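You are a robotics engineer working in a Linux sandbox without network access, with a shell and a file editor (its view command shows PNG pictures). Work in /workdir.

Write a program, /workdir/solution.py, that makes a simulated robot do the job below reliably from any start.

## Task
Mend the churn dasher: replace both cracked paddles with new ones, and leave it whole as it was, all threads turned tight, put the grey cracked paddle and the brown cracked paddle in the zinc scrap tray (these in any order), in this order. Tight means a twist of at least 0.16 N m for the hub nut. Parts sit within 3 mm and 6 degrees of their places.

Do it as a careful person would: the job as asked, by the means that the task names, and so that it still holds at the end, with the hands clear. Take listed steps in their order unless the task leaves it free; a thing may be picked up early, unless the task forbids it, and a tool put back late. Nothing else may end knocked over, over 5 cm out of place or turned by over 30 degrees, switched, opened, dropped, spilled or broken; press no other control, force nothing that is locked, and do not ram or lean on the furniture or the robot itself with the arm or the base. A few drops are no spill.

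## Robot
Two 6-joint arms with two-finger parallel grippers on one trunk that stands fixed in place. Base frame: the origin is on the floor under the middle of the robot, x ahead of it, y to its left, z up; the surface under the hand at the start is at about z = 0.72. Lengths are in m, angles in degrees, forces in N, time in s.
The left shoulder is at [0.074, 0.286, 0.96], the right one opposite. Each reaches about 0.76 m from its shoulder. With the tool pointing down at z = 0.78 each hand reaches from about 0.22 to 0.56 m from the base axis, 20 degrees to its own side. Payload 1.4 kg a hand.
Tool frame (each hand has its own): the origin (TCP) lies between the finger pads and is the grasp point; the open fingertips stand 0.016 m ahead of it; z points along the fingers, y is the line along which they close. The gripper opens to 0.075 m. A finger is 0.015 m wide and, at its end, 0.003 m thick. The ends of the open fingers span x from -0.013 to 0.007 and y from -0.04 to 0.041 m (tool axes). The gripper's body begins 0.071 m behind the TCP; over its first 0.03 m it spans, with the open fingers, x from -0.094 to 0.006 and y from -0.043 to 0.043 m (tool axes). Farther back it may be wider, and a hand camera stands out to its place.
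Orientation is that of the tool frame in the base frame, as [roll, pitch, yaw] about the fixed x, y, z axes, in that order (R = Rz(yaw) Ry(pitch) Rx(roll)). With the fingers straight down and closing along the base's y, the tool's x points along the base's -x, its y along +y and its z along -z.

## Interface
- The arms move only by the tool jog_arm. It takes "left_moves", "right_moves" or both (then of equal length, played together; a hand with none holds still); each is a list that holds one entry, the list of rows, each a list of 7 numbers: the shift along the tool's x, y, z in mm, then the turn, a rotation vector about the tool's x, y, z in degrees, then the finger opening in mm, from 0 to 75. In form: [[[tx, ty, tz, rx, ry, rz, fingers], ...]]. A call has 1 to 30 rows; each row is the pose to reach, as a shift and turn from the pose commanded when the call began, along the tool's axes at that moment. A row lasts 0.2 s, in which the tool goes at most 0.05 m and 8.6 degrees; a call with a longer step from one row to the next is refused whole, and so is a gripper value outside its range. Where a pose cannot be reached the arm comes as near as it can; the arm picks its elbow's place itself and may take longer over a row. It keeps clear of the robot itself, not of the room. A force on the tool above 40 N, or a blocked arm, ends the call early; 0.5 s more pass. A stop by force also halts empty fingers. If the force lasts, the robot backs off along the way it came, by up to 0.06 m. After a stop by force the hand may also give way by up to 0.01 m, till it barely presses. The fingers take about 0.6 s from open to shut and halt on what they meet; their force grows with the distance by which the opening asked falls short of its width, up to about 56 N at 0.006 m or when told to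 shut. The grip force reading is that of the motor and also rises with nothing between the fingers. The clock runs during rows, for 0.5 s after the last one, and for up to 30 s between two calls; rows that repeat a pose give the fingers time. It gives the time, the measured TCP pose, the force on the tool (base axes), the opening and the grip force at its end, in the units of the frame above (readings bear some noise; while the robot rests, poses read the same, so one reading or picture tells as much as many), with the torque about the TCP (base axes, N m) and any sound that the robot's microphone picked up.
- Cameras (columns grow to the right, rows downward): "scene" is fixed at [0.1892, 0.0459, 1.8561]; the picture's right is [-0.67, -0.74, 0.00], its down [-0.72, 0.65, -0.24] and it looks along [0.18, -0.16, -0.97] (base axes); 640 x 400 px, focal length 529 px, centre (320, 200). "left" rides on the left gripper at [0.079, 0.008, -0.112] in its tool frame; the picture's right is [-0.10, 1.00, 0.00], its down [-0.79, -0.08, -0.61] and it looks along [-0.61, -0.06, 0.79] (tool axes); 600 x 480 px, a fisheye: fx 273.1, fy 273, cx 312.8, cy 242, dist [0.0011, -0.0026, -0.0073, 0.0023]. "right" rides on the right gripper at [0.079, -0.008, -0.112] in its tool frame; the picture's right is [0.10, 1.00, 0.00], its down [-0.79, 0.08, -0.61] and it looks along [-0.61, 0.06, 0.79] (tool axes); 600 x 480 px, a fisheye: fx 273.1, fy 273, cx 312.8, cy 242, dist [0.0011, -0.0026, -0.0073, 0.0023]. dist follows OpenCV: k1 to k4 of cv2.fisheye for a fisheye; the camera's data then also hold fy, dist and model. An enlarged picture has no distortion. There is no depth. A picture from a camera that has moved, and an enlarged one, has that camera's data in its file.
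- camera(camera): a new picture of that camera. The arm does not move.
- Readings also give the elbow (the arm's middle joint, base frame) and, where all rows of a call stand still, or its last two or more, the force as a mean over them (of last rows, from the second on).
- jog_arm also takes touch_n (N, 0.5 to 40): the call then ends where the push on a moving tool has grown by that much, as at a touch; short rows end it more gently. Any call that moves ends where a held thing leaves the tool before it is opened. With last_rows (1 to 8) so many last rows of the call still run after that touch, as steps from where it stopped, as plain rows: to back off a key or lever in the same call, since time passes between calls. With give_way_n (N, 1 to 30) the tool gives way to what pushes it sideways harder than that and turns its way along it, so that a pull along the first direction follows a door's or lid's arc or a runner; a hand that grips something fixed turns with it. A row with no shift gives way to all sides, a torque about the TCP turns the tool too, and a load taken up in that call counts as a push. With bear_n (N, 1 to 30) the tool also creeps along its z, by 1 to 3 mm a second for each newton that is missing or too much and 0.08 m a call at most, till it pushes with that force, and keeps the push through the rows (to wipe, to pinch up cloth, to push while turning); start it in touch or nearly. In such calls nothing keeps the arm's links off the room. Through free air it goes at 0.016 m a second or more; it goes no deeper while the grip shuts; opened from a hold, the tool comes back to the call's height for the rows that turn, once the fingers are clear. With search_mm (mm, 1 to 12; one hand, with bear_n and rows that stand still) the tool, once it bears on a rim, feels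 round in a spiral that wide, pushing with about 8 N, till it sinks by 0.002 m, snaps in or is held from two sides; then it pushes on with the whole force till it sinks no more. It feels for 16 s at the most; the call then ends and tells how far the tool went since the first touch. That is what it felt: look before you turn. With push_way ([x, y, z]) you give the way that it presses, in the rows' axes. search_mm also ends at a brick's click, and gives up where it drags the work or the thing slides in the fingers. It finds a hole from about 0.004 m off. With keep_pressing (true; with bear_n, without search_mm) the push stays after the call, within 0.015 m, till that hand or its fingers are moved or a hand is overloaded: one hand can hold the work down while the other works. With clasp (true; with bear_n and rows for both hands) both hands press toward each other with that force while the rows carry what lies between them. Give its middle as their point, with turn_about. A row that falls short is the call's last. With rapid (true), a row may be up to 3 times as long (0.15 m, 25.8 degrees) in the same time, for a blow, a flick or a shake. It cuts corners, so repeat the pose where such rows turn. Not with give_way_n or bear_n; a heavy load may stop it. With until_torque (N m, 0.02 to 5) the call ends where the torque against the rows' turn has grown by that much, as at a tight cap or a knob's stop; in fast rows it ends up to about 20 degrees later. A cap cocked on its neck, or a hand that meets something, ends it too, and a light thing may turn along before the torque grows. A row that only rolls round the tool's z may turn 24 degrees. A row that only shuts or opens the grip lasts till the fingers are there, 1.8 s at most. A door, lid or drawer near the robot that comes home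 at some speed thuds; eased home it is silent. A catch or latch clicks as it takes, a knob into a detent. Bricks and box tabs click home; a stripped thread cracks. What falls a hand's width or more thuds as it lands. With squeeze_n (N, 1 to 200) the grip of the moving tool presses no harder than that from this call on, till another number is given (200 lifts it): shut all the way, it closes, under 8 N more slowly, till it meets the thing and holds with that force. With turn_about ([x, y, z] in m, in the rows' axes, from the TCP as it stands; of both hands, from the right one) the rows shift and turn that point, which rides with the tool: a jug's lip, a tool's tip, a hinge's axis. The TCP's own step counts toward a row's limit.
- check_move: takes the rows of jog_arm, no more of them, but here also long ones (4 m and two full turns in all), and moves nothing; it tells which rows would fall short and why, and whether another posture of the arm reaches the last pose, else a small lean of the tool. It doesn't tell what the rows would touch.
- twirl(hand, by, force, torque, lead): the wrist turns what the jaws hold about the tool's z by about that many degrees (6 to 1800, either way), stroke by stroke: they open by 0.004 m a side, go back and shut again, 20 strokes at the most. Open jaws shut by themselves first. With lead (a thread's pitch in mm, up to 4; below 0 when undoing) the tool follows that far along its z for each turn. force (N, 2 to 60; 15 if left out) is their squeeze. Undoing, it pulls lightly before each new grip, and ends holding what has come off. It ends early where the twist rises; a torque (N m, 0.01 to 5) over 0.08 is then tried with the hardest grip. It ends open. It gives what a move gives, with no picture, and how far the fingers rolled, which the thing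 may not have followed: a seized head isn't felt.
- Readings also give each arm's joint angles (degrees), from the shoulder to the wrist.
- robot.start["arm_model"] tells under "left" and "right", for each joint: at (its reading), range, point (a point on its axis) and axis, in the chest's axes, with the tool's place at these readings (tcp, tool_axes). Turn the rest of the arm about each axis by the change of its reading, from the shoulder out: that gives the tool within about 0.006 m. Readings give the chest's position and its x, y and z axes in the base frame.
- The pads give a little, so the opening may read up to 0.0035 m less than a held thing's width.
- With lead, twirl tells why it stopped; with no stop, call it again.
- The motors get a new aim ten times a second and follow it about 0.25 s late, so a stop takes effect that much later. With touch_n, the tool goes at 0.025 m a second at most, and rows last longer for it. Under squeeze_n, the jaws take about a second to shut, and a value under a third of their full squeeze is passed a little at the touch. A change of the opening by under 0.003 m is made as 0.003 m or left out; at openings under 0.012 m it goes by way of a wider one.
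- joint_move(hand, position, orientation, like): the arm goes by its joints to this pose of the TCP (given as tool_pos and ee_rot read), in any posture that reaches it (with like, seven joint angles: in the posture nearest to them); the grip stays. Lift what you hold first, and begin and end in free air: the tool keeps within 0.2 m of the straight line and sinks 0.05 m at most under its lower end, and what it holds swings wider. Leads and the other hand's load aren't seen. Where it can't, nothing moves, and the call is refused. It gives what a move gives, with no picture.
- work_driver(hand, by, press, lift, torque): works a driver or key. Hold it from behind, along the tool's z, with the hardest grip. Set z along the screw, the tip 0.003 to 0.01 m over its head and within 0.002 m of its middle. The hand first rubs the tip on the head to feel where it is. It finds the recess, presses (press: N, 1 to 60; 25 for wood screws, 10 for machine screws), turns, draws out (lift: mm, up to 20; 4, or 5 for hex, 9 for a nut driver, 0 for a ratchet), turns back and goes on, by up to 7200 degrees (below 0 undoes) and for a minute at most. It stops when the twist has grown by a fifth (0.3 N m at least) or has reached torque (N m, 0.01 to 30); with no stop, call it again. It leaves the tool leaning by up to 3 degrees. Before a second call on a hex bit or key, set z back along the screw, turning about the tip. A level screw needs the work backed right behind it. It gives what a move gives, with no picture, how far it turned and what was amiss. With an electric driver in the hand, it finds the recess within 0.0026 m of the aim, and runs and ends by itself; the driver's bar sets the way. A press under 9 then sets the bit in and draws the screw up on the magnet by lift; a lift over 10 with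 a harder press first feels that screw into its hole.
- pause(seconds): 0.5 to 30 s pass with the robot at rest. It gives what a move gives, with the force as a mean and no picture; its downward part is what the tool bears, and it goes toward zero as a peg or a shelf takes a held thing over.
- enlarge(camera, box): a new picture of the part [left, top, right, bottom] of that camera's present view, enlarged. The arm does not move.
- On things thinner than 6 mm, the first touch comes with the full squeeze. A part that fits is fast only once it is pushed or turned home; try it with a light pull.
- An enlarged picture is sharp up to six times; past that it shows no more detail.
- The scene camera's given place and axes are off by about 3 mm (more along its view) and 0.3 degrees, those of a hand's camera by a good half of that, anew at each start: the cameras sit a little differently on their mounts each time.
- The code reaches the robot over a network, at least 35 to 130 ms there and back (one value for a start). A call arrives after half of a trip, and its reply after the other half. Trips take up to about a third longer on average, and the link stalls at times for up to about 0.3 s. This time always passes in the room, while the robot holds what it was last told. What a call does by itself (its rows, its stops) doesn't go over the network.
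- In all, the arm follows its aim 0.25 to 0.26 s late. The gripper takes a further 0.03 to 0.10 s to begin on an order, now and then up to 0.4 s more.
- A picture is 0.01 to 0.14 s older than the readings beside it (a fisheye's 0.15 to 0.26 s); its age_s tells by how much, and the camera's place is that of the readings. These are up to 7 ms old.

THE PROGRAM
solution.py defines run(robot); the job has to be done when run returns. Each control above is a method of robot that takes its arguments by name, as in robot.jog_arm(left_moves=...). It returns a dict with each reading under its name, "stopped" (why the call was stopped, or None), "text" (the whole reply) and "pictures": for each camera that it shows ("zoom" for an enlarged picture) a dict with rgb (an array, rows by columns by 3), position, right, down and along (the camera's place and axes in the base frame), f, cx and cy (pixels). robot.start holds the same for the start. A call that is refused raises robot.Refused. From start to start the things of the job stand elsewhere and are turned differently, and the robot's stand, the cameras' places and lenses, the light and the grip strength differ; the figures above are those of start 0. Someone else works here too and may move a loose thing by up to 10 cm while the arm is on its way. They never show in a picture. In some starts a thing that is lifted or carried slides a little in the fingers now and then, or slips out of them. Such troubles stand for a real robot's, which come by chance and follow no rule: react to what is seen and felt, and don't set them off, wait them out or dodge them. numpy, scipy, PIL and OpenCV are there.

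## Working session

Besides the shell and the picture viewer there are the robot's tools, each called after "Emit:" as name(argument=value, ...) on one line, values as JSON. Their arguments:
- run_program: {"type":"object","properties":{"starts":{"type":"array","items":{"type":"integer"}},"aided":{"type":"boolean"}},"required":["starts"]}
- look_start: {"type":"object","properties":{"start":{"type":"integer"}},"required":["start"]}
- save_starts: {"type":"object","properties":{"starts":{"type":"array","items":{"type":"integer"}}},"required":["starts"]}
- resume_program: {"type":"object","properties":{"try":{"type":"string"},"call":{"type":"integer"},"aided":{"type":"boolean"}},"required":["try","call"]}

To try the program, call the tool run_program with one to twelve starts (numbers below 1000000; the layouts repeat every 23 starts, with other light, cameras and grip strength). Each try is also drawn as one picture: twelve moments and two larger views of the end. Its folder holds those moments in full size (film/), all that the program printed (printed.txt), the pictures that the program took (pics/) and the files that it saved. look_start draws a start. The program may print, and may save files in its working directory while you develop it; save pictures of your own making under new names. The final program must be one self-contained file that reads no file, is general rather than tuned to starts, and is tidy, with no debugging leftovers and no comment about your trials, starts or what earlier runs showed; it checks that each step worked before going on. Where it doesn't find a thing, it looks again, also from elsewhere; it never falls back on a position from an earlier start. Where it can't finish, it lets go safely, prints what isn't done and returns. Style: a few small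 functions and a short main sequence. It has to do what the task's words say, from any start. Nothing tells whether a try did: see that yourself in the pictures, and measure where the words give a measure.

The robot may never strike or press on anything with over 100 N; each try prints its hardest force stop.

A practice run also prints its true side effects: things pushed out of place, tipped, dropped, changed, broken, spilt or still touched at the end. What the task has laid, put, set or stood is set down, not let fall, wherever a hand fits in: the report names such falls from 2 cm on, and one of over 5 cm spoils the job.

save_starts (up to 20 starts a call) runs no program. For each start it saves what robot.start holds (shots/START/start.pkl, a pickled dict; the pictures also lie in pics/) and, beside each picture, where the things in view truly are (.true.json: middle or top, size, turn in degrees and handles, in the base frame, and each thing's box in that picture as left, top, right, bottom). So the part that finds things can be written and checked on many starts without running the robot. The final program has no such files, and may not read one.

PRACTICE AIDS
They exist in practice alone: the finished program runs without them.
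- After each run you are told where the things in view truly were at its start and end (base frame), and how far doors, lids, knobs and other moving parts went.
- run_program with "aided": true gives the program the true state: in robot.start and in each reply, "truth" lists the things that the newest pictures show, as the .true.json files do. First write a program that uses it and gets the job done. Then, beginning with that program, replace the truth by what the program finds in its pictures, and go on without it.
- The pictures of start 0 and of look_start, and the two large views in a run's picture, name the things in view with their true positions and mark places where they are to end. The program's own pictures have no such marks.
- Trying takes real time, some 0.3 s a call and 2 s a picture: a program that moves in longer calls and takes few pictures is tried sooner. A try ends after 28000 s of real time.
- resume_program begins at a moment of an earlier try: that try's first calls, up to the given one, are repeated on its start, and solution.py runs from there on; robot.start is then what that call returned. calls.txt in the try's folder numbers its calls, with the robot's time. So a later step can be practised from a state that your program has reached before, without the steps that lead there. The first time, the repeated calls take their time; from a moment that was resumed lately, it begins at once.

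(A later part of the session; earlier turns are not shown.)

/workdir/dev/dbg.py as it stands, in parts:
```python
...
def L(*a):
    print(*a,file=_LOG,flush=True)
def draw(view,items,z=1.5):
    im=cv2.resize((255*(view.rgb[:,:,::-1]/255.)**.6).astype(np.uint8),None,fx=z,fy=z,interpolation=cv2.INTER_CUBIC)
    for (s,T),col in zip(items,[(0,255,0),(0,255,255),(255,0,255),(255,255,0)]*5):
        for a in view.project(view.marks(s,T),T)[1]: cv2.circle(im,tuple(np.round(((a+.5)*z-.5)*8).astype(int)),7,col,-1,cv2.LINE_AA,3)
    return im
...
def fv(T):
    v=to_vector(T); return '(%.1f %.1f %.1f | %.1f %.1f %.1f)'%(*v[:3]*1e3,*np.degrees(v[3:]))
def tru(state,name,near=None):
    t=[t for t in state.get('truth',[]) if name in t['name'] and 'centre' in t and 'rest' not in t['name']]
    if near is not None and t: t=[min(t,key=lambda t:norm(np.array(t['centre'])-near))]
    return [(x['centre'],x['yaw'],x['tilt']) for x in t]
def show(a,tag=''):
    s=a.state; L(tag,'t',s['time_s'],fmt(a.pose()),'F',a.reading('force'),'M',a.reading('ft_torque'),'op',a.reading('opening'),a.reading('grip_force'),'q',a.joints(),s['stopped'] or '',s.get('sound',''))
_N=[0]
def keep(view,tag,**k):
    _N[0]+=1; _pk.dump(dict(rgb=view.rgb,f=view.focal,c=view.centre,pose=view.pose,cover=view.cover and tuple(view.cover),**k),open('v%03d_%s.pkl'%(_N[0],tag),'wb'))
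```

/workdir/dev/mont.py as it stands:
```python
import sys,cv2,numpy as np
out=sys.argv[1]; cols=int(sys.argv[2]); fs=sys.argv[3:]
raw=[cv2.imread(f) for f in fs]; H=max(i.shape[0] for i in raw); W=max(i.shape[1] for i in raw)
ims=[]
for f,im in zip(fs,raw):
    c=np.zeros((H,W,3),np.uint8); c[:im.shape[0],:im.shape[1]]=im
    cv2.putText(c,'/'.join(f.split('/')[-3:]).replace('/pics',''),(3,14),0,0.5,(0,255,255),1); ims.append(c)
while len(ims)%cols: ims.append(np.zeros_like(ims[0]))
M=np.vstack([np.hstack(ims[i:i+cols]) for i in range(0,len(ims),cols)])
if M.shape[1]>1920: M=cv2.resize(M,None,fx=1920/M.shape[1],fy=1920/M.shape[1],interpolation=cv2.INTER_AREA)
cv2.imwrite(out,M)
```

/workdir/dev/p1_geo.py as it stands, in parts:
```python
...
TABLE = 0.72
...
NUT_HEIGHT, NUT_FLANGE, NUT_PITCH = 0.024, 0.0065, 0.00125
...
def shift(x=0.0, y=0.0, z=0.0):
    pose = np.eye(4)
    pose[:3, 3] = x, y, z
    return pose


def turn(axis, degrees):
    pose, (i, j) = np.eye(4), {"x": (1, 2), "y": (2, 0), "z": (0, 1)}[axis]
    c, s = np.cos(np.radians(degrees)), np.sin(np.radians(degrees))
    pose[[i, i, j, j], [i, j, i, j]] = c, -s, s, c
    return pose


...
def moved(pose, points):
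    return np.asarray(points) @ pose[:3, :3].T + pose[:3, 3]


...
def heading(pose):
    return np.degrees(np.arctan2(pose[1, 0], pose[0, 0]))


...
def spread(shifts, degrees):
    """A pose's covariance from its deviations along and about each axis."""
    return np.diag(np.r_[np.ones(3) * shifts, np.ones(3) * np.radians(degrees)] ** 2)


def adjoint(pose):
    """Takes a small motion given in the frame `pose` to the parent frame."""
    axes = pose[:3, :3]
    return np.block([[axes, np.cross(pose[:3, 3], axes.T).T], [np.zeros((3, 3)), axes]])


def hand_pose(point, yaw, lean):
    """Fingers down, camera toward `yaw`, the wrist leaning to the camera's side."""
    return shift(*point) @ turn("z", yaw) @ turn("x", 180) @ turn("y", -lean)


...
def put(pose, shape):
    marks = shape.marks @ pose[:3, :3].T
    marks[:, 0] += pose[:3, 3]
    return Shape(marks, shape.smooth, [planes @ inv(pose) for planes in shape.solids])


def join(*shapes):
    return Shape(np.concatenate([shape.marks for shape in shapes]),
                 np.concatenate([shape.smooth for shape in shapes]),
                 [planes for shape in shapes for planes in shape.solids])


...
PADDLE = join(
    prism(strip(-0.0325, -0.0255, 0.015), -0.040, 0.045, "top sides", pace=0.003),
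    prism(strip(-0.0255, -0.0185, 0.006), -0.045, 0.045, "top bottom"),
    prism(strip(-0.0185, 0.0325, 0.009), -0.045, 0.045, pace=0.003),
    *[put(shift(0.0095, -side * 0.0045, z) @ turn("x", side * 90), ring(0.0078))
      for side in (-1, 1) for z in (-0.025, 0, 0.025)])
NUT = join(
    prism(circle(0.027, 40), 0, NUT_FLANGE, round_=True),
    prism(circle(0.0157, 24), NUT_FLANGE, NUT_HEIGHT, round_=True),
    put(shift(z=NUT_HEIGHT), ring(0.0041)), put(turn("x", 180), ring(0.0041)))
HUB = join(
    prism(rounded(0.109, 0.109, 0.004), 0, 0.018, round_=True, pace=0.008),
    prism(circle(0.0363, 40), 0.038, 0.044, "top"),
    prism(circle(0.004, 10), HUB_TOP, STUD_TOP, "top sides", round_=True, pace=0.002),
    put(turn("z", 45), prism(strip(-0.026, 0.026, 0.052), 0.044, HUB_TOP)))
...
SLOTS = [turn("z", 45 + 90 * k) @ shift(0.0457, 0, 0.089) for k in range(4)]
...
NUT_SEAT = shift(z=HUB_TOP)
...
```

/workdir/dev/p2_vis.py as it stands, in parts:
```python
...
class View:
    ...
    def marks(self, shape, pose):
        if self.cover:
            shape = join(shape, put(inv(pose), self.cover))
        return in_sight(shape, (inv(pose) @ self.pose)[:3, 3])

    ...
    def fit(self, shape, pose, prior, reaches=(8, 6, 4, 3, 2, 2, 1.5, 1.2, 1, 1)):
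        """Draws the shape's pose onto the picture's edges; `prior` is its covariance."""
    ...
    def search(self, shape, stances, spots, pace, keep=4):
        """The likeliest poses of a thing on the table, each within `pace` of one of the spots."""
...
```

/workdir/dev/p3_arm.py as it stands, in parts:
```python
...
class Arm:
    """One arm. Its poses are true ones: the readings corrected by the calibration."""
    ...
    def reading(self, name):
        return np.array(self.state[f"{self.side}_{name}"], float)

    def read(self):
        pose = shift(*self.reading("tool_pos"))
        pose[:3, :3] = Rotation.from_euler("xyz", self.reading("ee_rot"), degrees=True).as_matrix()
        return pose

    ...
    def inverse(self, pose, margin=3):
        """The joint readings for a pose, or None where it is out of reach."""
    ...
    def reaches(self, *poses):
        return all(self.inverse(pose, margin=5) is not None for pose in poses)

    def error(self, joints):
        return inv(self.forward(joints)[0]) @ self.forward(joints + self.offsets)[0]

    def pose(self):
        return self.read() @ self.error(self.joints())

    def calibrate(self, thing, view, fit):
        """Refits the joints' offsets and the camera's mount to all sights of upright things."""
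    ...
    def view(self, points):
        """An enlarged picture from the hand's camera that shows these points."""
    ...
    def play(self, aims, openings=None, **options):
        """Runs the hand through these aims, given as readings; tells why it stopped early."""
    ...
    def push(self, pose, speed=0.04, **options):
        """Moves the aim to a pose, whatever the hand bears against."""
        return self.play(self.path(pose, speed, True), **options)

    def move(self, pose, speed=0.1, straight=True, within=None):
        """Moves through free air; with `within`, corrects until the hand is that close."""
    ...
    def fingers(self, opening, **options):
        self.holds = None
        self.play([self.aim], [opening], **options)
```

```bash
cd /workdir; python3 dev/mont.py v/m.png 3 runs/008_start11/pics/{004,009,012,014,017,022}_zoom.png; cat dev/lib0.py; cat runs/008_start11/calls.txt | cut -c1-200; cat runs/008_start11/printed.txt
```

```text
import numpy as np, cv2, pickle, time
from scipy.spatial.transform import Rotation as Rot
np.set_printoptions(precision=4,suppress=True,linewidth=160)

def pose(p,R):
    T=np.eye(4); T[:3,:3]=R; T[:3,3]=p; return T
def down(p,yaw,tilt=0):
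    x=np.array([np.cos(np.radians(yaw)),np.sin(np.radians(yaw)),0]); z=np.array([0,0,-1.]); y=np.cross(z,x)
    return pose(p,np.c_[x,y,z]@Rot.from_euler('y',tilt,degrees=True).as_matrix())
def proj(p,X):
    d=np.atleast_2d(np.array(X,float))-p['position']
    x,y,z=d@p['right'],d@p['down'],d@p['along']
    if p.get('model')=='fisheye':
        r=np.hypot(x,y)+1e-12; th=np.arctan2(r,z); k=p['dist']
        s=th*(1+k[0]*th**2+k[1]*th**4+k[2]*th**6+k[3]*th**8)/r
    else: s=1/z
    return np.c_[p['cx']+p['f']*x*s,p['cy']+p.get('fy',p['f'])*y*s]
class Bot:
    def __init__(s,robot):
        s.r=robot; s.last=robot.start; s.grip={'left':75,'right':75}; s.log=[]
        s.cams=dict(robot.start['pictures']); s.mount={}; s.T0={h:s.T(h) for h in ('left','right')}
    def T(s,h):
        return pose(s.last[h+'_tool_pos'],Rot.from_euler('xyz',s.last[h+'_ee_rot'],degrees=True).as_matrix())
    def call(s,name,**k):
        r=getattr(s.r,name)(**k)
        if 'left_tool_pos' in r: s.last=r
        return r
    def show(s,h,tag=''):
        r=s.last
        print(tag,'t',r['time_s'],r[h+'_tool_pos'],r[h+'_ee_rot'],'F',r[h+'_force'],'M',r[h+'_ft_torque'],'op',r[h+'_opening'],r[h+'_grip_force'],'q',r[h+'_joint angles'],'stop',r['stopped'])
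    def rows(s,h,G,step=0.03,ang=6,hold=1,A=None):
        D=np.linalg.inv(s.T(h) if A is None else A)@G
        t=D[:3,3]; w=np.degrees(Rot.from_matrix(D[:3,:3]).as_rotvec())
        n=int(max(1,np.ceil(np.linalg.norm(t)/step),np.ceil(np.linalg.norm(w)/ang)))
        return [[*(t*1000*min(1,i/n)),*(w*min(1,i/n)),s.grip[h]] for i in range(1,n+1+hold)]
    def jog(s,h,rows,**k):
        return s.call('jog_arm',**{h+'_moves':[[[float(v) for v in r] for r in rows]]},**k)
    def go(s,h,G,fix=1,step=0.03,ang=6,verbose=False,**k):
        while True:
            R=s.rows(h,G,step,ang)
            r=s.jog(h,R[:30],**k)
            if len(R)<=30 or r['stopped']: break
        if verbose or r['stopped']: print('  go err',s.err(h,G),r['stopped'])
        for i in range(fix):
            if r['stopped']: break
            r=s.jog(h,s.rows(h,G,step,ang),**k)
            if verbose: print('  fix err',s.err(h,G),r['stopped'])
        return r
    def err(s,h,G):
        T=s.T(h); return np.round(np.r_[(T[:3,3]-G[:3,3])*1000,np.degrees(Rot.from_matrix(T[:3,:3]@G[:3,:3].T).as_rotvec())],1)
    def fingers(s,h,w,**k):
        s.grip[h]=w
        return s.jog(h,[[0,0,0,0,0,0,w]]*2,**k)
    def pic(s,cam):
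        r=s.r.camera(camera=cam); s.cams[cam]=r['pictures'][cam]; s.truth=r.get('truth')
        if cam!='scene': s.T0[cam]=s.T(cam)
        return s.cams[cam]
    def cam(s,c):
        if c not in s.cams: s.pic(c)
        p=dict(s.cams[c])
        if c=='scene': return p
        if c not in s.mount:
            s.mount[c]=np.linalg.inv(s.T0[c])@pose(p['position'],np.c_[p['right'],p['down'],p['along']])
        C=s.T(c)@s.mount[c]
        p.update(position=C[:3,3],right=C[:3,0],down=C[:3,1],along=C[:3,2]); return p
    def zoom(s,cam,X,half,fresh=True):
        p=s.cam(cam)
        u=proj(p,X)[0]; H,W=p['rgb'].shape[:2]
        hw=half*(W/H if cam=='scene' else 1)
        box=[int(max(0,u[0]-hw)),int(max(0,u[1]-half)),int(min(W,u[0]+hw)),int(min(H,u[1]+half))]
        r=s.r.enlarge(camera=cam,box=box); s.truth=r.get('truth')
        z=r['pictures']['zoom']
        s.log.append(dict(cam=cam,pic=z,box=box,read={k:v for k,v in s.last.items() if k not in('pictures','text')},truth=s.truth))
        pickle.dump(s.log,open('log.pkl','wb'))
        return z
def things(truth,name):
    return [t for t in truth if t['name']==name]
1 0.1 s enlarge
2 0.2 s enlarge
3 3.0 s jog_arm
4 3.1 s enlarge
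5 5.8 s jog_arm
6 5.9 s enlarge
7 9.3 s jog_arm
8 9.4 s enlarge
9 10.9 s jog_arm
10 11.0 s enlarge
11 13.4 s jog_arm
12 13.5 s enlarge
13 16.0 s jog_arm
14 16.1 s enlarge
15 20.1 s jog_arm
16 20.2 s enlarge
17 22.9 s jog_arm
18 23.0 s enlarge
19 25.2 s jog_arm
20 25.3 s enlarge
21 27.2 s jog_arm
22 28.2 s jog_arm
23 30.0 s jog_arm
24 31.8 s jog_arm
25 34.2 s jog_arm
26 36.6 s jog_arm
 t 9.3 [0.5208, -0.2812, 0.9626] [179.6, 19.6, -179.8] F [-2.7, -0.5, -1.4] M [0.02, 0.05, 0.03] op 0.075 0.0 q [2.3, 34.9, 0.0, 62.6, 62.9, 90.3, 1.9] stop None
 t 10.9 [0.5556, -0.2813, 0.9115] [-179.7, 20.1, -179.9] F [0.4, -0.2, 0.1] M [0.03, 0.02, -0.01] op 0.075 0.1 q [2.3, 43.8, 0.0, 59.5, 56.6, 91.0, 2.1] stop None
 t 13.4 [0.5249, -0.3123, 0.8918] [-179.7, 19.7, -135.8] F [3.5, 0.0, 0.6] M [-0.02, 0.01, -0.01] op 0.075 0.1 q [-2.7, 39.0, 0.0, 71.7, 55.4, 76.0, -45.2] stop None
 t 16.0 [0.5517, -0.2816, 0.9183] [-179.0, 10.7, -89.8] F [3.9, 0.6, 2.8] M [0.07, 0.09, -0.01] op 0.075 0.0 q [3.6, 57.8, 0.0, 31.4, 89.1, 79.4, -86.3] stop None
 t 20.1 [0.497, -0.2808, 0.8944] [-179.4, 43.9, -178.4] F [0.9, -0.2, -0.5] M [-0.02, -0.04, 0.05] op 0.075 0.0 q [3.0, 13.2, 0.0, 118.7, 4.2, 91.6, 1.0] stop None
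 t 22.9 [0.5179, -0.2448, 0.9053] [179.3, 20.3, 134.4] F [-4.1, -1.9, -1.3] M [0.03, 0.01, 0.03] op 0.075 0.1 q [8.4, 37.8, 0.0, 70.6, 58.8, 105.9, 52.1] stop None
 t 25.2 [0.5514, -0.2771, 0.9088] [179.9, 11.3, 92.9] F [3.9, 0.0, 1.3] M [-0.06, 0.07, 0.03] op 0.075 0.1 q [1.4, 58.7, 0.0, 32.0, 88.9, 101.3, 88.5] stop None
real 91.2638213634491
 t 28.2 [0.4303, -0.3003, 0.932] [179.8, 0.0, 100.1] F [-1.5, 0.9, -2.0] M [-0.05, -0.03, -0.06] op 0.075 0.1 q [-6.6, 24.3, 0.0, 85.9, 69.6, 90.0, 73.3] stop None
24 t 30.0 [0.4353, -0.3014, 0.9399] [-179.2, 0.7, -116.1] F [5.1, 0.5, 1.2] M [0.01, 0.02, -0.07] op 0.075 0.2 q [5.4, 27.1, 0.0, 80.0, 71.9, 89.8, -58.5] stop None
24 t 31.8 [0.4351, -0.3008, 0.9408] [178.9, 0.1, 101.1] F [4.1, 0.3, 0.2] M [-0.01, -0.02, 0.05] op 0.075 0.1 q [-6.6, 24.6, 0.0, 83.4, 70.8, 89.8, 72.3] stop None
16 t 34.2 [0.4351, -0.3026, 0.9401] [-179.2, 0.8, -116.4] F [4.6, -0.9, 1.5] M [0.03, 0.03, -0.08] op 0.075 0.0 q [5.2, 27.1, 0.0, 79.9, 72.0, 89.7, -58.4] stop None
16 t 36.6 [0.4351, -0.2998, 0.9408] [178.8, 0.0, 101.2] F [4.5, 0.8, 1.9] M [-0.06, 0.09, 0.08] op 0.075 0.0 q [-6.6, 24.6, 0.0, 83.4, 70.8, 89.6, 72.2] stop None
time_s: 36.6
left_tool_pos: [0.5119, 0.2353, 0.9006]
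left_ee_rot: [-178.8, 20.3, -123.7]
left_force: [-2.5, 0.3, 0.5]
left_ft_torque: [-0.06, -0.01, -0.02]
left_opening: 0.075
left_grip_force: 0.1
left_joint angles: [9.9, 38.1, 0.0, 70.8, 61.4, 108.0, 64.4]
left_elbow: [0.2401, 0.2691, 1.168]
right_tool_pos: [0.4351, -0.2998, 0.9408]
right_ee_rot: [178.8, 0.0, 101.2]
right_force: [4.5, 0.8, 1.9]
right_ft_torque: [-0.06, 0.09, 0.08]
right_opening: 0.075
right_grip_force: 0.0
right_joint angles: [-6.6, 24.6, 0.0, 83.4, 70.8, 89.6, 72.2]
right_elbow: [0.1891, -0.3149, 1.2]
right joints allow a turn about the tool's z of: [40.0, -200.0]
chest position: [0.0001, -0.0, 0.9599]
chest axes: [[1.0, 0.0, 0.0], [0.0, 1.0, 0.0], [0.0, 0.0, 1.0]]
real 120.1791398525238
```

View /workdir/v/m.png

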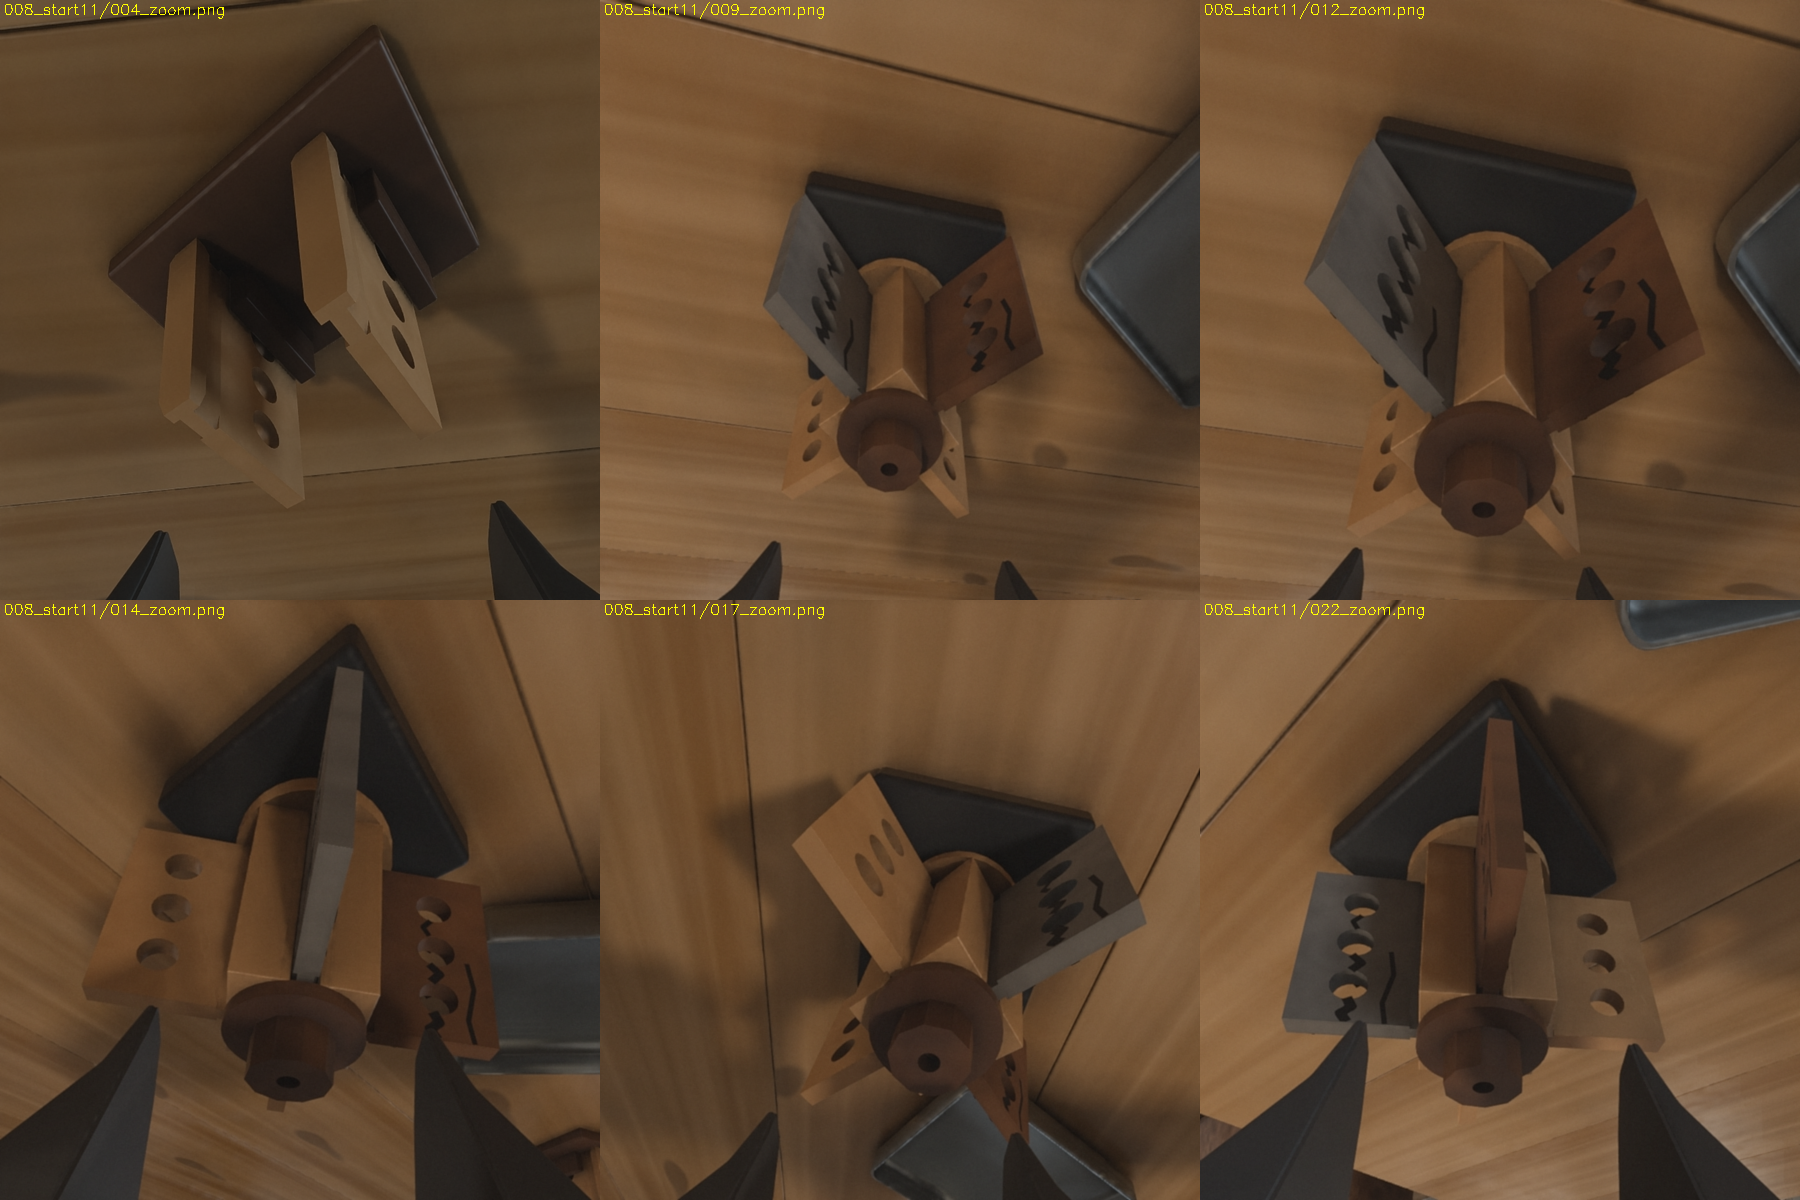

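```bash
cd /workdir/dev; cat > build.sh <<'E'
#!/bin/sh
cd /workdir/dev; cat p1_geo.py p2_vis.py p3_arm.py "$@" > ../solution.py; python3 -m py_compile ../solution.py && echo built
E
chmod +x build.sh
cat > x0.py <<'E'


def box_points(shape, pose):
    return moved(pose, shape.marks[:, 0])

def see(arm, shape, W, tag='hub', cal=True):
    v = arm.view(box_points(shape, W))
    A = adjoint(inv(W) @ arm.pose()); first = len(arm.sights) < 1
    pr = A @ (spread(.005, 4) if first else spread(.003, 1.5)) @ A.T
    c = v.search(shape, [turn('z', heading(W) + d) for d in ((-8, -4, 0, 4, 8) if first else (-3, 0, 3))], [W[:2, 3]], .05 if first else .03, keep=5)
    f = max((v.fit(shape, p, pr) for p in c + [W]), key=lambda f: f.score)
    keep(v, tag, fit=f.pose, hand=arm.pose())
    cv2.imwrite('o%03d_%s.jpg' % (_N[0], tag), draw(v, [(shape, f.pose)]))
    P = arm.calibrate(W, v, f) if cal and f.score > .45 else f.pose
    L('see', tag, round(f.score, 2), 'before', fv(inv(W) @ f.pose), 'after', fv(inv(W) @ P), arm.offsets.round(1))
    return P

def snap(arm, points, tag):
    v = arm.view(points); keep(v, tag, hand=arm.pose()); return v

def aims_for(arm, poses):
    return [p @ inv(arm.error(arm.inverse(p, .5))) for p in poses]

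def save(tag, *arms, **k):
    _pk.dump(dict(arms={a.side: {n: v for n, v in a.__dict__.items() if n not in ('robot', 'state', 'sights')} | dict(sights=[tuple(s) for s in a.sights]) for a in arms}, **k), open('ck_%s.pkl' % tag, 'wb'))
    L('CHECKPOINT', tag, arms[0].state['time_s'])

DASHER = join(HUB, put(NUT_SEAT, NUT), *[put(s, PADDLE) for s in SLOTS])
E
cat > e6.py <<'E'

def run(robot):
    state = dict(robot.start); Lf, R = Arm(robot, 'left', state), Arm(robot, 'right', state)
    n0 = np.array(tru(state, 'hub nut')[0][0]); W = shift(n0[0], n0[1], TABLE)
    Lf.move(hand_pose((0.3, 0.2, 1.0), 180, 10), .2, False)
    for yaw, r, z, lean in ((180, .02, .94, 20), (235, .03, .92, 20), (125, .03, .92, 20)):
        R.move(hand_pose((W @ turn('z', yaw) @ [r, 0, z - TABLE, 1])[:3], yaw, lean), .15, False); show(R, 'look')
        P = see(R, DASHER, W)
    Lf.move(hand_pose((n0[0] - .1, max(n0[1] + .27, 0), .88), 110, 45), .2, False)
    c = P[:3, 3].copy(); c[2] = .8735
    def at(yaw, up=0): return hand_pose(c + (0, 0, up), yaw, 18) @ shift(z=-.007)
    mid = np.degrees(np.arctan2(*(R.points[0, :2] - c[:2])[::-1])) % 360
    half = next(h for h in (100, 90, 80, 70, 60, 50) if R.reaches(*[at(mid + h * s) for s in (-1, -.5, 0, .5, 1)]))
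    L('mid', mid, 'half', half)
    R.move(at(mid - half, .025), .1); R.move(at(mid - half), .04, within=.001); show(R, 'start'); L(fv(inv(at(mid - half)) @ R.pose()))
    yaws = np.linspace(mid - half, mid + half, int(np.ceil(2 * half / 20)) + 1)
    risen = 0; bias = np.zeros(3)
    for k in range(36):
        R.aim = R.read(); R.fingers(0, squeeze_n=30); show(R, 'grip %d' % k); z0 = R.pose()[2, 3]
        if k == 0:
            snap(Lf, np.array([c + (0, 0, .05), c - (0, 0, .03)]), 'side')
        if not .028 < R.reading('opening') < .034: L('bad grip'); break
        lift = np.minimum(1, np.arange(1, len(yaws)) / 3) * .008
        R.play(aims_for(R, [at(y, risen + u) for y, u in zip(yaws[1:], lift)]), rapid=True); show(R, ' turned')
        dz = R.pose()[2, 3] - z0; nt = tru(state, 'hub nut')[0]
        L('  dz %.1f' % (dz * 1e3), 'gap', fv(inv(at(yaws[-1], risen)) @ R.pose()), nt)
        if not .028 < R.reading('opening') < .034: L('bad grip'); break
        if nt[0][2] - .866 > risen + .003 or nt[2] > 1: L('OFF'); break
        risen = min(risen + 2 * half / 360 * NUT_PITCH, nt[0][2] - .866 + .0005)
        back = aims_for(R, [shift(*bias) @ at(y, risen) for y in np.r_[yaws[::-1], yaws[0]]])
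        R.play(back, [62] * len(back), rapid=True)
        e = (R.pose() @ shift(z=.007))[:3, 3] - c - (0, 0, risen); bias -= .7 * e; L('  back err', (e * 1e3).round(1), tru(state, 'hub nut')[0])
        if norm(e) > .004: R.move(at(yaws[0], risen), .04, within=.002)
    save('off', Lf, R, W=W, P=P, mid=mid, half=half)
    snap(Lf, np.array([c + (0, 0, .05), c - (0, 0, .03)]), 'side')
    R.push(shift(z=.04) @ R.pose()); show(R, 'lifted'); L(tru(state, 'hub nut'))
    snap(Lf, np.array([c + (0, 0, .07), c - (0, 0, .03)]), 'side')
    snap(R, np.array([c + (0, 0, .07), c - (0, 0, .05)]), 'held')
    print(k, state['time_s'])
E
./build.sh dbg.py x0.py e6.py
```

```text
built
```

Emit:
run_program(starts=[11,3], aided=true)

```text
start 11: the program crashed; ended at 19 s after 8 calls; force stops 0; side effects: none; picture: runs/009_start11/film.png
truly, at the start (base frame, m): paddle middle [0.52, 0.263, 0.777], turned 31.0 degrees; paddle middle [0.587, -0.312, 0.809], turned -45.0 degrees; paddle middle [0.587, -0.248, 0.809], turned 45.0 degrees; paddle middle [0.552, 0.212, 0.777], turned 31.0 degrees; hub nut middle [0.555, -0.28, 0.866], turned -90.0 degrees; cracked paddle middle [0.523, -0.312, 0.809], turned -135.0 degrees; cracked paddle middle [0.523, -0.248, 0.809], turned 135.0 degrees; scrap tray top [0.463, -0.068, 0.724], turned 152.0 degrees; paddle rest middle [0.536, 0.237, 0.737], turned -59.0 degrees
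truly, at the end (base frame, m): paddle middle [0.52, 0.263, 0.777], turned 31.0 degrees; paddle middle [0.587, -0.312, 0.809], turned -45.0 degrees; paddle middle [0.587, -0.248, 0.809], turned 45.0 degrees; paddle middle [0.552, 0.212, 0.777], turned 31.0 degrees; hub nut middle [0.555, -0.28, 0.866], turned -90.0 degrees; cracked paddle middle [0.523, -0.312, 0.809], turned -135.0 degrees; cracked paddle middle [0.523, -0.248, 0.809], turned 135.0 degrees; scrap tray top [0.463, -0.068, 0.724], turned 152.0 degrees; dasher hub middle [0.555, -0.28, 0.795], turned -90.0 degrees; zinc scrap tray middle [0.463, -0.068, 0.735], turned 152.0 degrees; paddle rest middle [0.536, 0.237, 0.737], turned -59.0 degrees
Traceback (most recent call last):
  File "solution.py", line 586, in run
    R.move(at(mid - half, .025), .1); R.move(at(mid - half), .04, within=.001); show(R, 'start'); L(fv(inv(at(mid - half)) @ R.pose()))
    ~~~~~~^^^^^^^^^^^^^^^^^^^^^^^^^^
  File "solution.py", line 508, in move
    stopped = self.play(self.path(pose, speed, straight))
                        ~~~~~~~~~^^^^^^^^^^^^^^^^^^^^^^^
  File "solution.py", line 481, in path
    raise Trouble(f"the {self.side} arm cannot reach {pose[:3, 3].round(3)}")
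<run_path>.Trouble: the right arm cannot reach [ 0.571 -0.276  0.905]

start 3: the program ran to its end; ended at 115 s after 53 calls; force stops 0; side effects: dasher nut is still touched; picture: runs/009_start3/film.png
truly, at the start (base frame, m): paddle middle [0.539, 0.236, 0.777], turned -23.0 degrees; paddle middle [0.487, -0.262, 0.809], turned -45.0 degrees; paddle middle [0.487, -0.198, 0.809], turned 45.0 degrees; paddle middle [0.516, 0.18, 0.777], turned -23.0 degrees; hub nut middle [0.455, -0.23, 0.866], turned -90.0 degrees; cracked paddle middle [0.423, -0.262, 0.809], turned -135.0 degrees; cracked paddle middle [0.423, -0.198, 0.809], turned 135.0 degrees; scrap tray top [0.315, -0.016, 0.724], turned -143.0 degrees; paddle rest middle [0.527, 0.208, 0.737], turned -113.0 degrees; dasher hub middle [0.455, -0.23, 0.795], turned -90.0 degrees
truly, at the end (base frame, m): paddle middle [0.539, 0.236, 0.777], turned -23.0 degrees; paddle middle [0.487, -0.262, 0.809], turned -45.0 degrees; paddle middle [0.487, -0.198, 0.809], turned 45.0 degrees; paddle middle [0.516, 0.18, 0.777], turned -23.0 degrees; hub nut middle [0.457, -0.229, 0.911], turned 108.0 degrees; cracked paddle middle [0.423, -0.262, 0.809], turned -135.0 degrees; cracked paddle middle [0.423, -0.198, 0.809], turned 135.0 degrees; scrap tray top [0.315, -0.016, 0.724], turned -143.0 degrees; dasher hub middle [0.455, -0.23, 0.795], turned -90.0 degrees; zinc scrap tray middle [0.315, -0.016, 0.735], turned -143.0 degrees; paddle rest middle [0.527, 0.208, 0.737], turned -113.0 degrees
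11 115.2
```

```bash
cd /workdir; cat runs/009_start11/dev.txt; cut -c1-230 runs/009_start3/dev.txt; ls runs/009_start3 runs/009_start3/pics; python3 dev/mont.py v/m.png 3 $(ls runs/009_start3/pics/*zoom.png | tail -4) runs/009_start3/o00[12]*.jpg
```

```text
look t 5.7 [531.1 -280.6 940.9 | 179.8 19.6 -179.8] F [-6.1 -0.7 -2.1] M [0.04 0.07 0.02] op 0.075 0.1 q [ 2.3 37.4 63.6 59.4 90.5  2. ]  
see hub 0.59 before (-10.9 -5.1 -5.2 | -1.1 3.7 -3.4) after (14.5 3.0 0.1 | -0.0 0.2 -0.2) [-0.1 -0.4  0.3 -3.3 -2.  -2.8]
look t 9.1 [541.4 -304.3 923.3 | -178.8 20.0 -125.2] F [-3.5  1.6 -0.6] M [-0.04 -0.01 -0.06] op 0.075 0.1 q [ -1.7  44.1  56.1  70.8  76.1 -51.9]  
see hub 0.65 before (13.6 4.4 0.6 | 0.5 0.6 -0.1) after (16.6 3.3 0.2 | 0.2 0.2 0.0) [-0.2 -0.4  0.3 -3.7 -2.  -3. ]
look t 14.5 [536.2 -256.0 920.2 | 179.9 19.0 125.7] F [-5.9 -1.4 -1. ] M [ 0.04 -0.01  0.03] op 0.075 0.1 q [  6.8  45.8  53.6  74.8 108.5  62.5]  
see hub 0.7 before (17.0 0.2 0.8 | -0.6 -0.2 0.1) after (16.9 1.9 0.4 | -0.2 -0.0 0.4) [-0.3 -0.4  0.3 -3.8 -2.3 -3.4]
mid 182.4480702745615 half 70
look t 5.2 [431.0 -231.0 940.0 | 179.8 19.4 -179.9] F [-3.6 -1.2 -0.6] M [0.05 0.03 0.02] op 0.075 0.1 q [10.9 15.3 96.  49.6 93.4 10.1]  
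see hub 0.63 before (11.9 4.1 6.1 | 0.5 -3.1 -1.2) after (-9.0 0.3 0.0 | 0.0 -0.1 -0.0) [-0.1  0.6 -0.1  2.5 -0.4 -1.2]
look t 8.5 [440.2 -253.3 922.2 | -178.9 20.0 -125.1] F [-1.8  0.6 -2.6] M [-0.07 -0.01 -0.05] op 0.075 0.0 q [  5.7  18.   95.5  49.4  76.1 -46.2]  
see hub 0.65 before (-7.4 -2.2 -0.5 | 0.4 0.0 -0.0) after (-6.7 -0.7 -0.1 | 0.2 0.0 -0.1) [ 0.   0.3  0.1  2.5 -0.2 -1.1]
look t 14.0 [438.0 -206.8 919.2 | 179.5 18.9 125.3] F [-2.1 -0.9  0.5] M [0.02 0.03 0.05] op 0.075 0.1 q [ 15.5  23.1  88.9  57.9 107.8  70. ]  
see hub 0.67 before (-12.0 -2.6 -0.1 | -0.4 0.1 -0.2) after (-10.4 -0.1 -0.0 | -0.1 -0.0 -0.3) [-0.   0.1  0.2  2.5 -0.2 -0.9]
mid 190.27804585433293 half 100
start t 24.0 [444.7 -228.2 878.7 | -180.0 17.9 90.1] F [-0.3  1.  -0.5] M [0. 0. 0.] op 0.075 0.0 q [ 11.9  30.3  87.6  63.  107.6 103.3]  
(0.3 0.1 1.4 | 0.1 0.1 0.2)
grip 0 t 26.5 [443.9 -227.8 877.7 | -179.6 17.8 90.2] F [-2.1 -0.1  0.6] M [-0.01  0.   -0.02] op 0.0299 31.2 q [ 12.   30.5  87.5  63.3 107.6 103.3]  
 turned t 29.2 [443.3 -232.7 878.8 | 178.9 17.5 -69.9] F [-7.1 -0.6 -5. ] M [ 0.18 -0.41 -0.06] op 0.0299 31.0 q [   8.9   30.8   86.9   64.2   73.3 -101.2]  
  dz 1.1 gap (0.2 2.1 1.3 | -1.0 0.5 0.1) ([0.455, -0.23, 0.867], 110.0, 0)
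  back err [-3.2 -1.2 -1.1] ([0.455, -0.23, 0.867], 109.0, 0)
grip 1 t 34.1 [443.3 -228.7 879.6 | -179.6 17.7 90.7] F [-4.  -0.3  0.4] M [ 0.12 -0.2   0.01] op 0.0309 30.6 q [ 11.8  30.3  87.5  63.4 107.4 102.7]  
 turned t 36.7 [443.1 -231.3 881.2 | 178.9 17.5 -70.4] F [-1.8 -0.5 -3.4] M [-0.01 -0.24 -0.1 ] op 0.0309 30.9 q [   9.1   30.6   86.7   64.4   73.2 -100.5]  
  dz 1.6 gap (-1.7 1.7 0.2 | -0.9 0.5 0.6) ([0.455, -0.23, 0.867], -51.0, 0)
  back err [2.2 0.8 0.1] ([0.455, -0.23, 0.867], -64.0, 0)
grip 2 t 41.8 [444.5 -227.2 881.3 | -179.2 18.2 90.4] F [-2.1 -0.7  0.5] M [ 0.   -0.06  0.  ] op 0.0308 30.1 q [ 12.2  31.   86.   64.9 107.8 103.5]  
 turned t 44.4 [443.9 -232.3 882.7 | 178.7 17.4 -70.7] F [-6.3 -0.9 -4.7] M [ 0.06 -0.27 -0.06] op 0.0304 29.2 q [   9.    30.6   86.2   64.9   73.4 -100.3]  
  dz 1.4 gap (-0.7 1.5 -1.0 | -1.0 0.6 0.9) ([0.455, -0.23, 0.868], 139.0, 0)
  back err [ 0.8 -0.   0.7] ([0.455, -0.23, 0.868], 136.0, 0)
grip 3 t 49.4 [444.7 -228.4 883.7 | -179.4 18.1 90.2] F [1.1 0.  1.8] M [ 0.04  0.02 -0.02] op 0.0308 30.3 q [ 11.9  30.7  85.9  65.  107.8 103.3]  
 turned t 52.0 [443.1 -231.3 884.4 | 179.2 17.5 -70.5] F [-6.2 -0.4 -4.1] M [ 0.01 -0.09 -0.1 ] op 0.0299 26.6 q [   9.1   30.    86.7   64.5   73.2 -100.3]  
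  dz 0.8 gap (-2.3 1.8 -1.6 | -0.6 0.5 0.7) ([0.455, -0.23, 0.869], -32.0, 0)
  back err [-0.1  0.   0.8] ([0.455, -0.23, 0.869], -34.0, 0)
grip 4 t 56.9 [443.8 -227.6 883.4 | -179.6 18.1 90.5] F [-4.5 -1.4 -0.8] M [ 0.06 -0.06 -0.02] op 0.0309 30.5 q [ 12.1  30.3  86.5  64.5 107.9 103.2]  
 turned t 59.5 [443.4 -231.9 884.4 | 179.0 17.1 -70.4] F [-7.5 -0.9 -2.7] M [ 0.11 -0.32 -0.11] op 0.0309 30.8 q [   9.2   30.2   86.4   64.7   73.5 -100.4]  
  dz 1.0 gap (-1.4 1.8 -1.1 | -0.8 0.9 0.6) ([0.455, -0.23, 0.869], 166.0, 0)
  back err [ 0.6  0.8 -0.8] ([0.455, -0.23, 0.869], 159.0, 0)
grip 5 t 64.4 [444.4 -226.9 883.0 | -179.6 17.9 90.5] F [-2.7 -1.   0. ] M [ 0.07 -0.17  0.03] op 0.0299 30.7 q [ 12.1  30.4  86.5  64.4 107.6 103.2]  
 turned t 67.0 [443.5 -231.7 884.3 | 178.8 17.0 -70.1] F [-7.4 -1.3 -5.6] M [ 0.1  -0.41 -0.08] op 0.0299 29.6 q [   9.3   30.4   86.2   65.    73.8 -100.5]  
  dz 1.3 gap (-1.3 1.6 -0.3 | -1.1 1.0 0.4) ([0.455, -0.23, 0.87], 1.0, 0)
  back err [-0.7 -0.3  0.8] ([0.455, -0.23, 0.87], 1.0, 0)
grip 6 t 72.3 [443.9 -228.3 884.3 | -179.6 18.1 90.5] F [-2.7 -2.2 -0.1] M [ 0.07 -0.04 -0.01] op 0.0309 30.3 q [ 12.   30.2  86.5  64.6 107.9 103.1]  
 turned t 74.9 [443.5 -231.7 885.2 | 178.9 17.2 -70.2] F [-7.4 -0.8 -4.7] M [ 0.06 -0.32 -0.07] op 0.0309 31.0 q [   9.2   30.3   86.1   65.2   73.5 -100.6]  
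  dz 0.9 gap (-1.3 1.6 -0.5 | -1.0 0.8 0.4) ([0.455, -0.23, 0.871], -159.0, 0)
  back err [ 0.8  0.1 -0.5] ([0.455, -0.23, 0.871], -171.0, 0)
grip 7 t 80.0 [444.4 -229.1 884.4 | -179.6 18.1 90.3] F [-3.4 -1.2 -0.2] M [-0.03 -0.07 -0.04] op 0.0306 30.9 q [ 11.9  30.3  86.3  64.8 107.9 103.2]  
 turned t 82.7 [443.3 -231.5 885.5 | 179.2 17.5 -70.1] F [-7.  -0.7 -3.3] M [ 0.11 -0.24 -0.03] op 0.0304 30.1 q [   9.1   30.1   86.4   64.9   73.2 -100.8]  
  dz 1.0 gap (-1.4 1.7 -0.0 | -0.7 0.5 0.3) ([0.455, -0.23, 0.872], 31.0, 0)
  back err [-0.4 -0.  -0. ] ([0.455, -0.23, 0.872], 31.0, 0)
grip 8 t 87.9 [444.3 -227.6 885.3 | -180.0 18.1 90.3] F [ 2.5 -1.1  1.8] M [0.02 0.05 0.04] op 0.0308 31.4 q [ 12.1  29.9  86.7  64.4 107.9 103.2]  
 turned t 90.5 [443.4 -232.3 886.2 | 178.9 17.5 -70.3] F [-6.4 -0.2 -5.8] M [ 0.09 -0.33 -0.05] op 0.0308 30.6 q [   9.    30.3   86.    65.4   73.2 -100.8]  
  dz 0.9 gap (-0.7 1.9 -0.3 | -0.9 0.5 0.5) ([0.455, -0.23, 0.872], -131.0, 0)
  back err [-0.5 -0.3 -0.5] ([0.455, -0.23, 0.872], -132.0, 0)
grip 9 t 95.6 [443.6 -228.0 885.5 | -179.4 17.9 90.2] F [-7.1 -2.7 -0.4] M [ 0.12 -0.2   0.09] op 0.0303 30.8 q [ 12.   30.3  86.   65.3 107.6 103.4]  
 turned t 98.2 [443.3 -231.4 887.2 | 178.9 17.3 -70.3] F [-6.2 -0.8 -4. ] M [ 0.17 -0.31 -0.09] op 0.0299 29.0 q [   9.2   30.1   85.9   65.5   73.4 -100.5]  
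  dz 1.7 gap (-1.6 1.7 -0.3 | -0.9 0.7 0.5) ([0.455, -0.23, 0.873], 71.0, 0)
  back err [-0.2  0.1 -0.2] ([0.455, -0.23, 0.873], 70.0, 0)
grip 10 t 103.2 [444.1 -227.7 886.8 | -179.7 18.3 90.3] F [-1.7 -1.5  0. ] M [0.02 0.04 0.07] op 0.0309 30.5 q [ 12.2  30.2  86.   65.2 108.  103.4]  
 turned t 105.8 [443.5 -232.2 887.9 | 178.9 17.1 -70.3] F [-5.  -0.7 -4.1] M [-0.04 -0.12 -0.08] op 0.0309 30.4 q [   9.2   30.1   85.8   65.6   73.6 -100.5]  
  dz 1.1 gap (-0.9 1.8 -0.5 | -0.9 0.9 0.5) ([0.455, -0.23, 0.874], -91.0, 0)
  back err [0.2 0.  0.8] ([0.455, -0.23, 0.874], -93.0, 0)
grip 11 t 110.9 [444.3 -227.9 888.7 | -179.7 18.2 90.1] F [-1.1 -1.4  0.5] M [ 0.02  0.   -0.01] op 0.0299 30.4 q [ 12.1  30.1  85.7  65.6 107.8 103.5]  
 turned t 113.5 [444.4 -231.3 894.5 | 179.8 17.5 -70.1] F [-5.9  0.2 -1. ] M [-0.06 -0.02 -0.07] op 0.0299 30.6 q [   9.    29.3   85.4   66.    73.1 -100.7]  
  dz 5.8 gap (-3.2 0.6 -6.1 | -0.1 0.5 0.3) ([0.455, -0.229, 0.88], 108.0, 1)
OFF
CHECKPOINT off 113.5
lifted t 115.2 [445.0 -229.7 926.4 | 179.2 17.5 -70.2] F [ 1.6  0.1 -0.6] M [ 0.   -0.04  0.08] op 0.0299 30.5 q [   9.3   29.1   78.4   73.8   73.1 -100.4]  
[([0.457, -0.229, 0.911], 108.0, 1)]
runs/009_start3:
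calls.txt
ck_off.pkl
dev.txt
film
film.png
o001_hub.jpg
o002_hub.jpg
o003_hub.jpg
pics
printed.txt
solution.py
v001_hub.pkl
v002_hub.pkl
v003_hub.pkl
v004_side.pkl
v005_side.pkl
v006_side.pkl
v007_held.pkl

runs/009_start3/pics:
000_left.json
000_left.png
000_right.json
000_right.png
000_scene.json
000_scene.png
004_zoom.json
004_zoom.png
006_zoom.json
006_zoom.png
009_zoom.json
009_zoom.png
019_zoom.json
019_zoom.png
065_zoom.json
065_zoom.png
068_zoom.json
068_zoom.png
069_zoom.json
069_zoom.png
```

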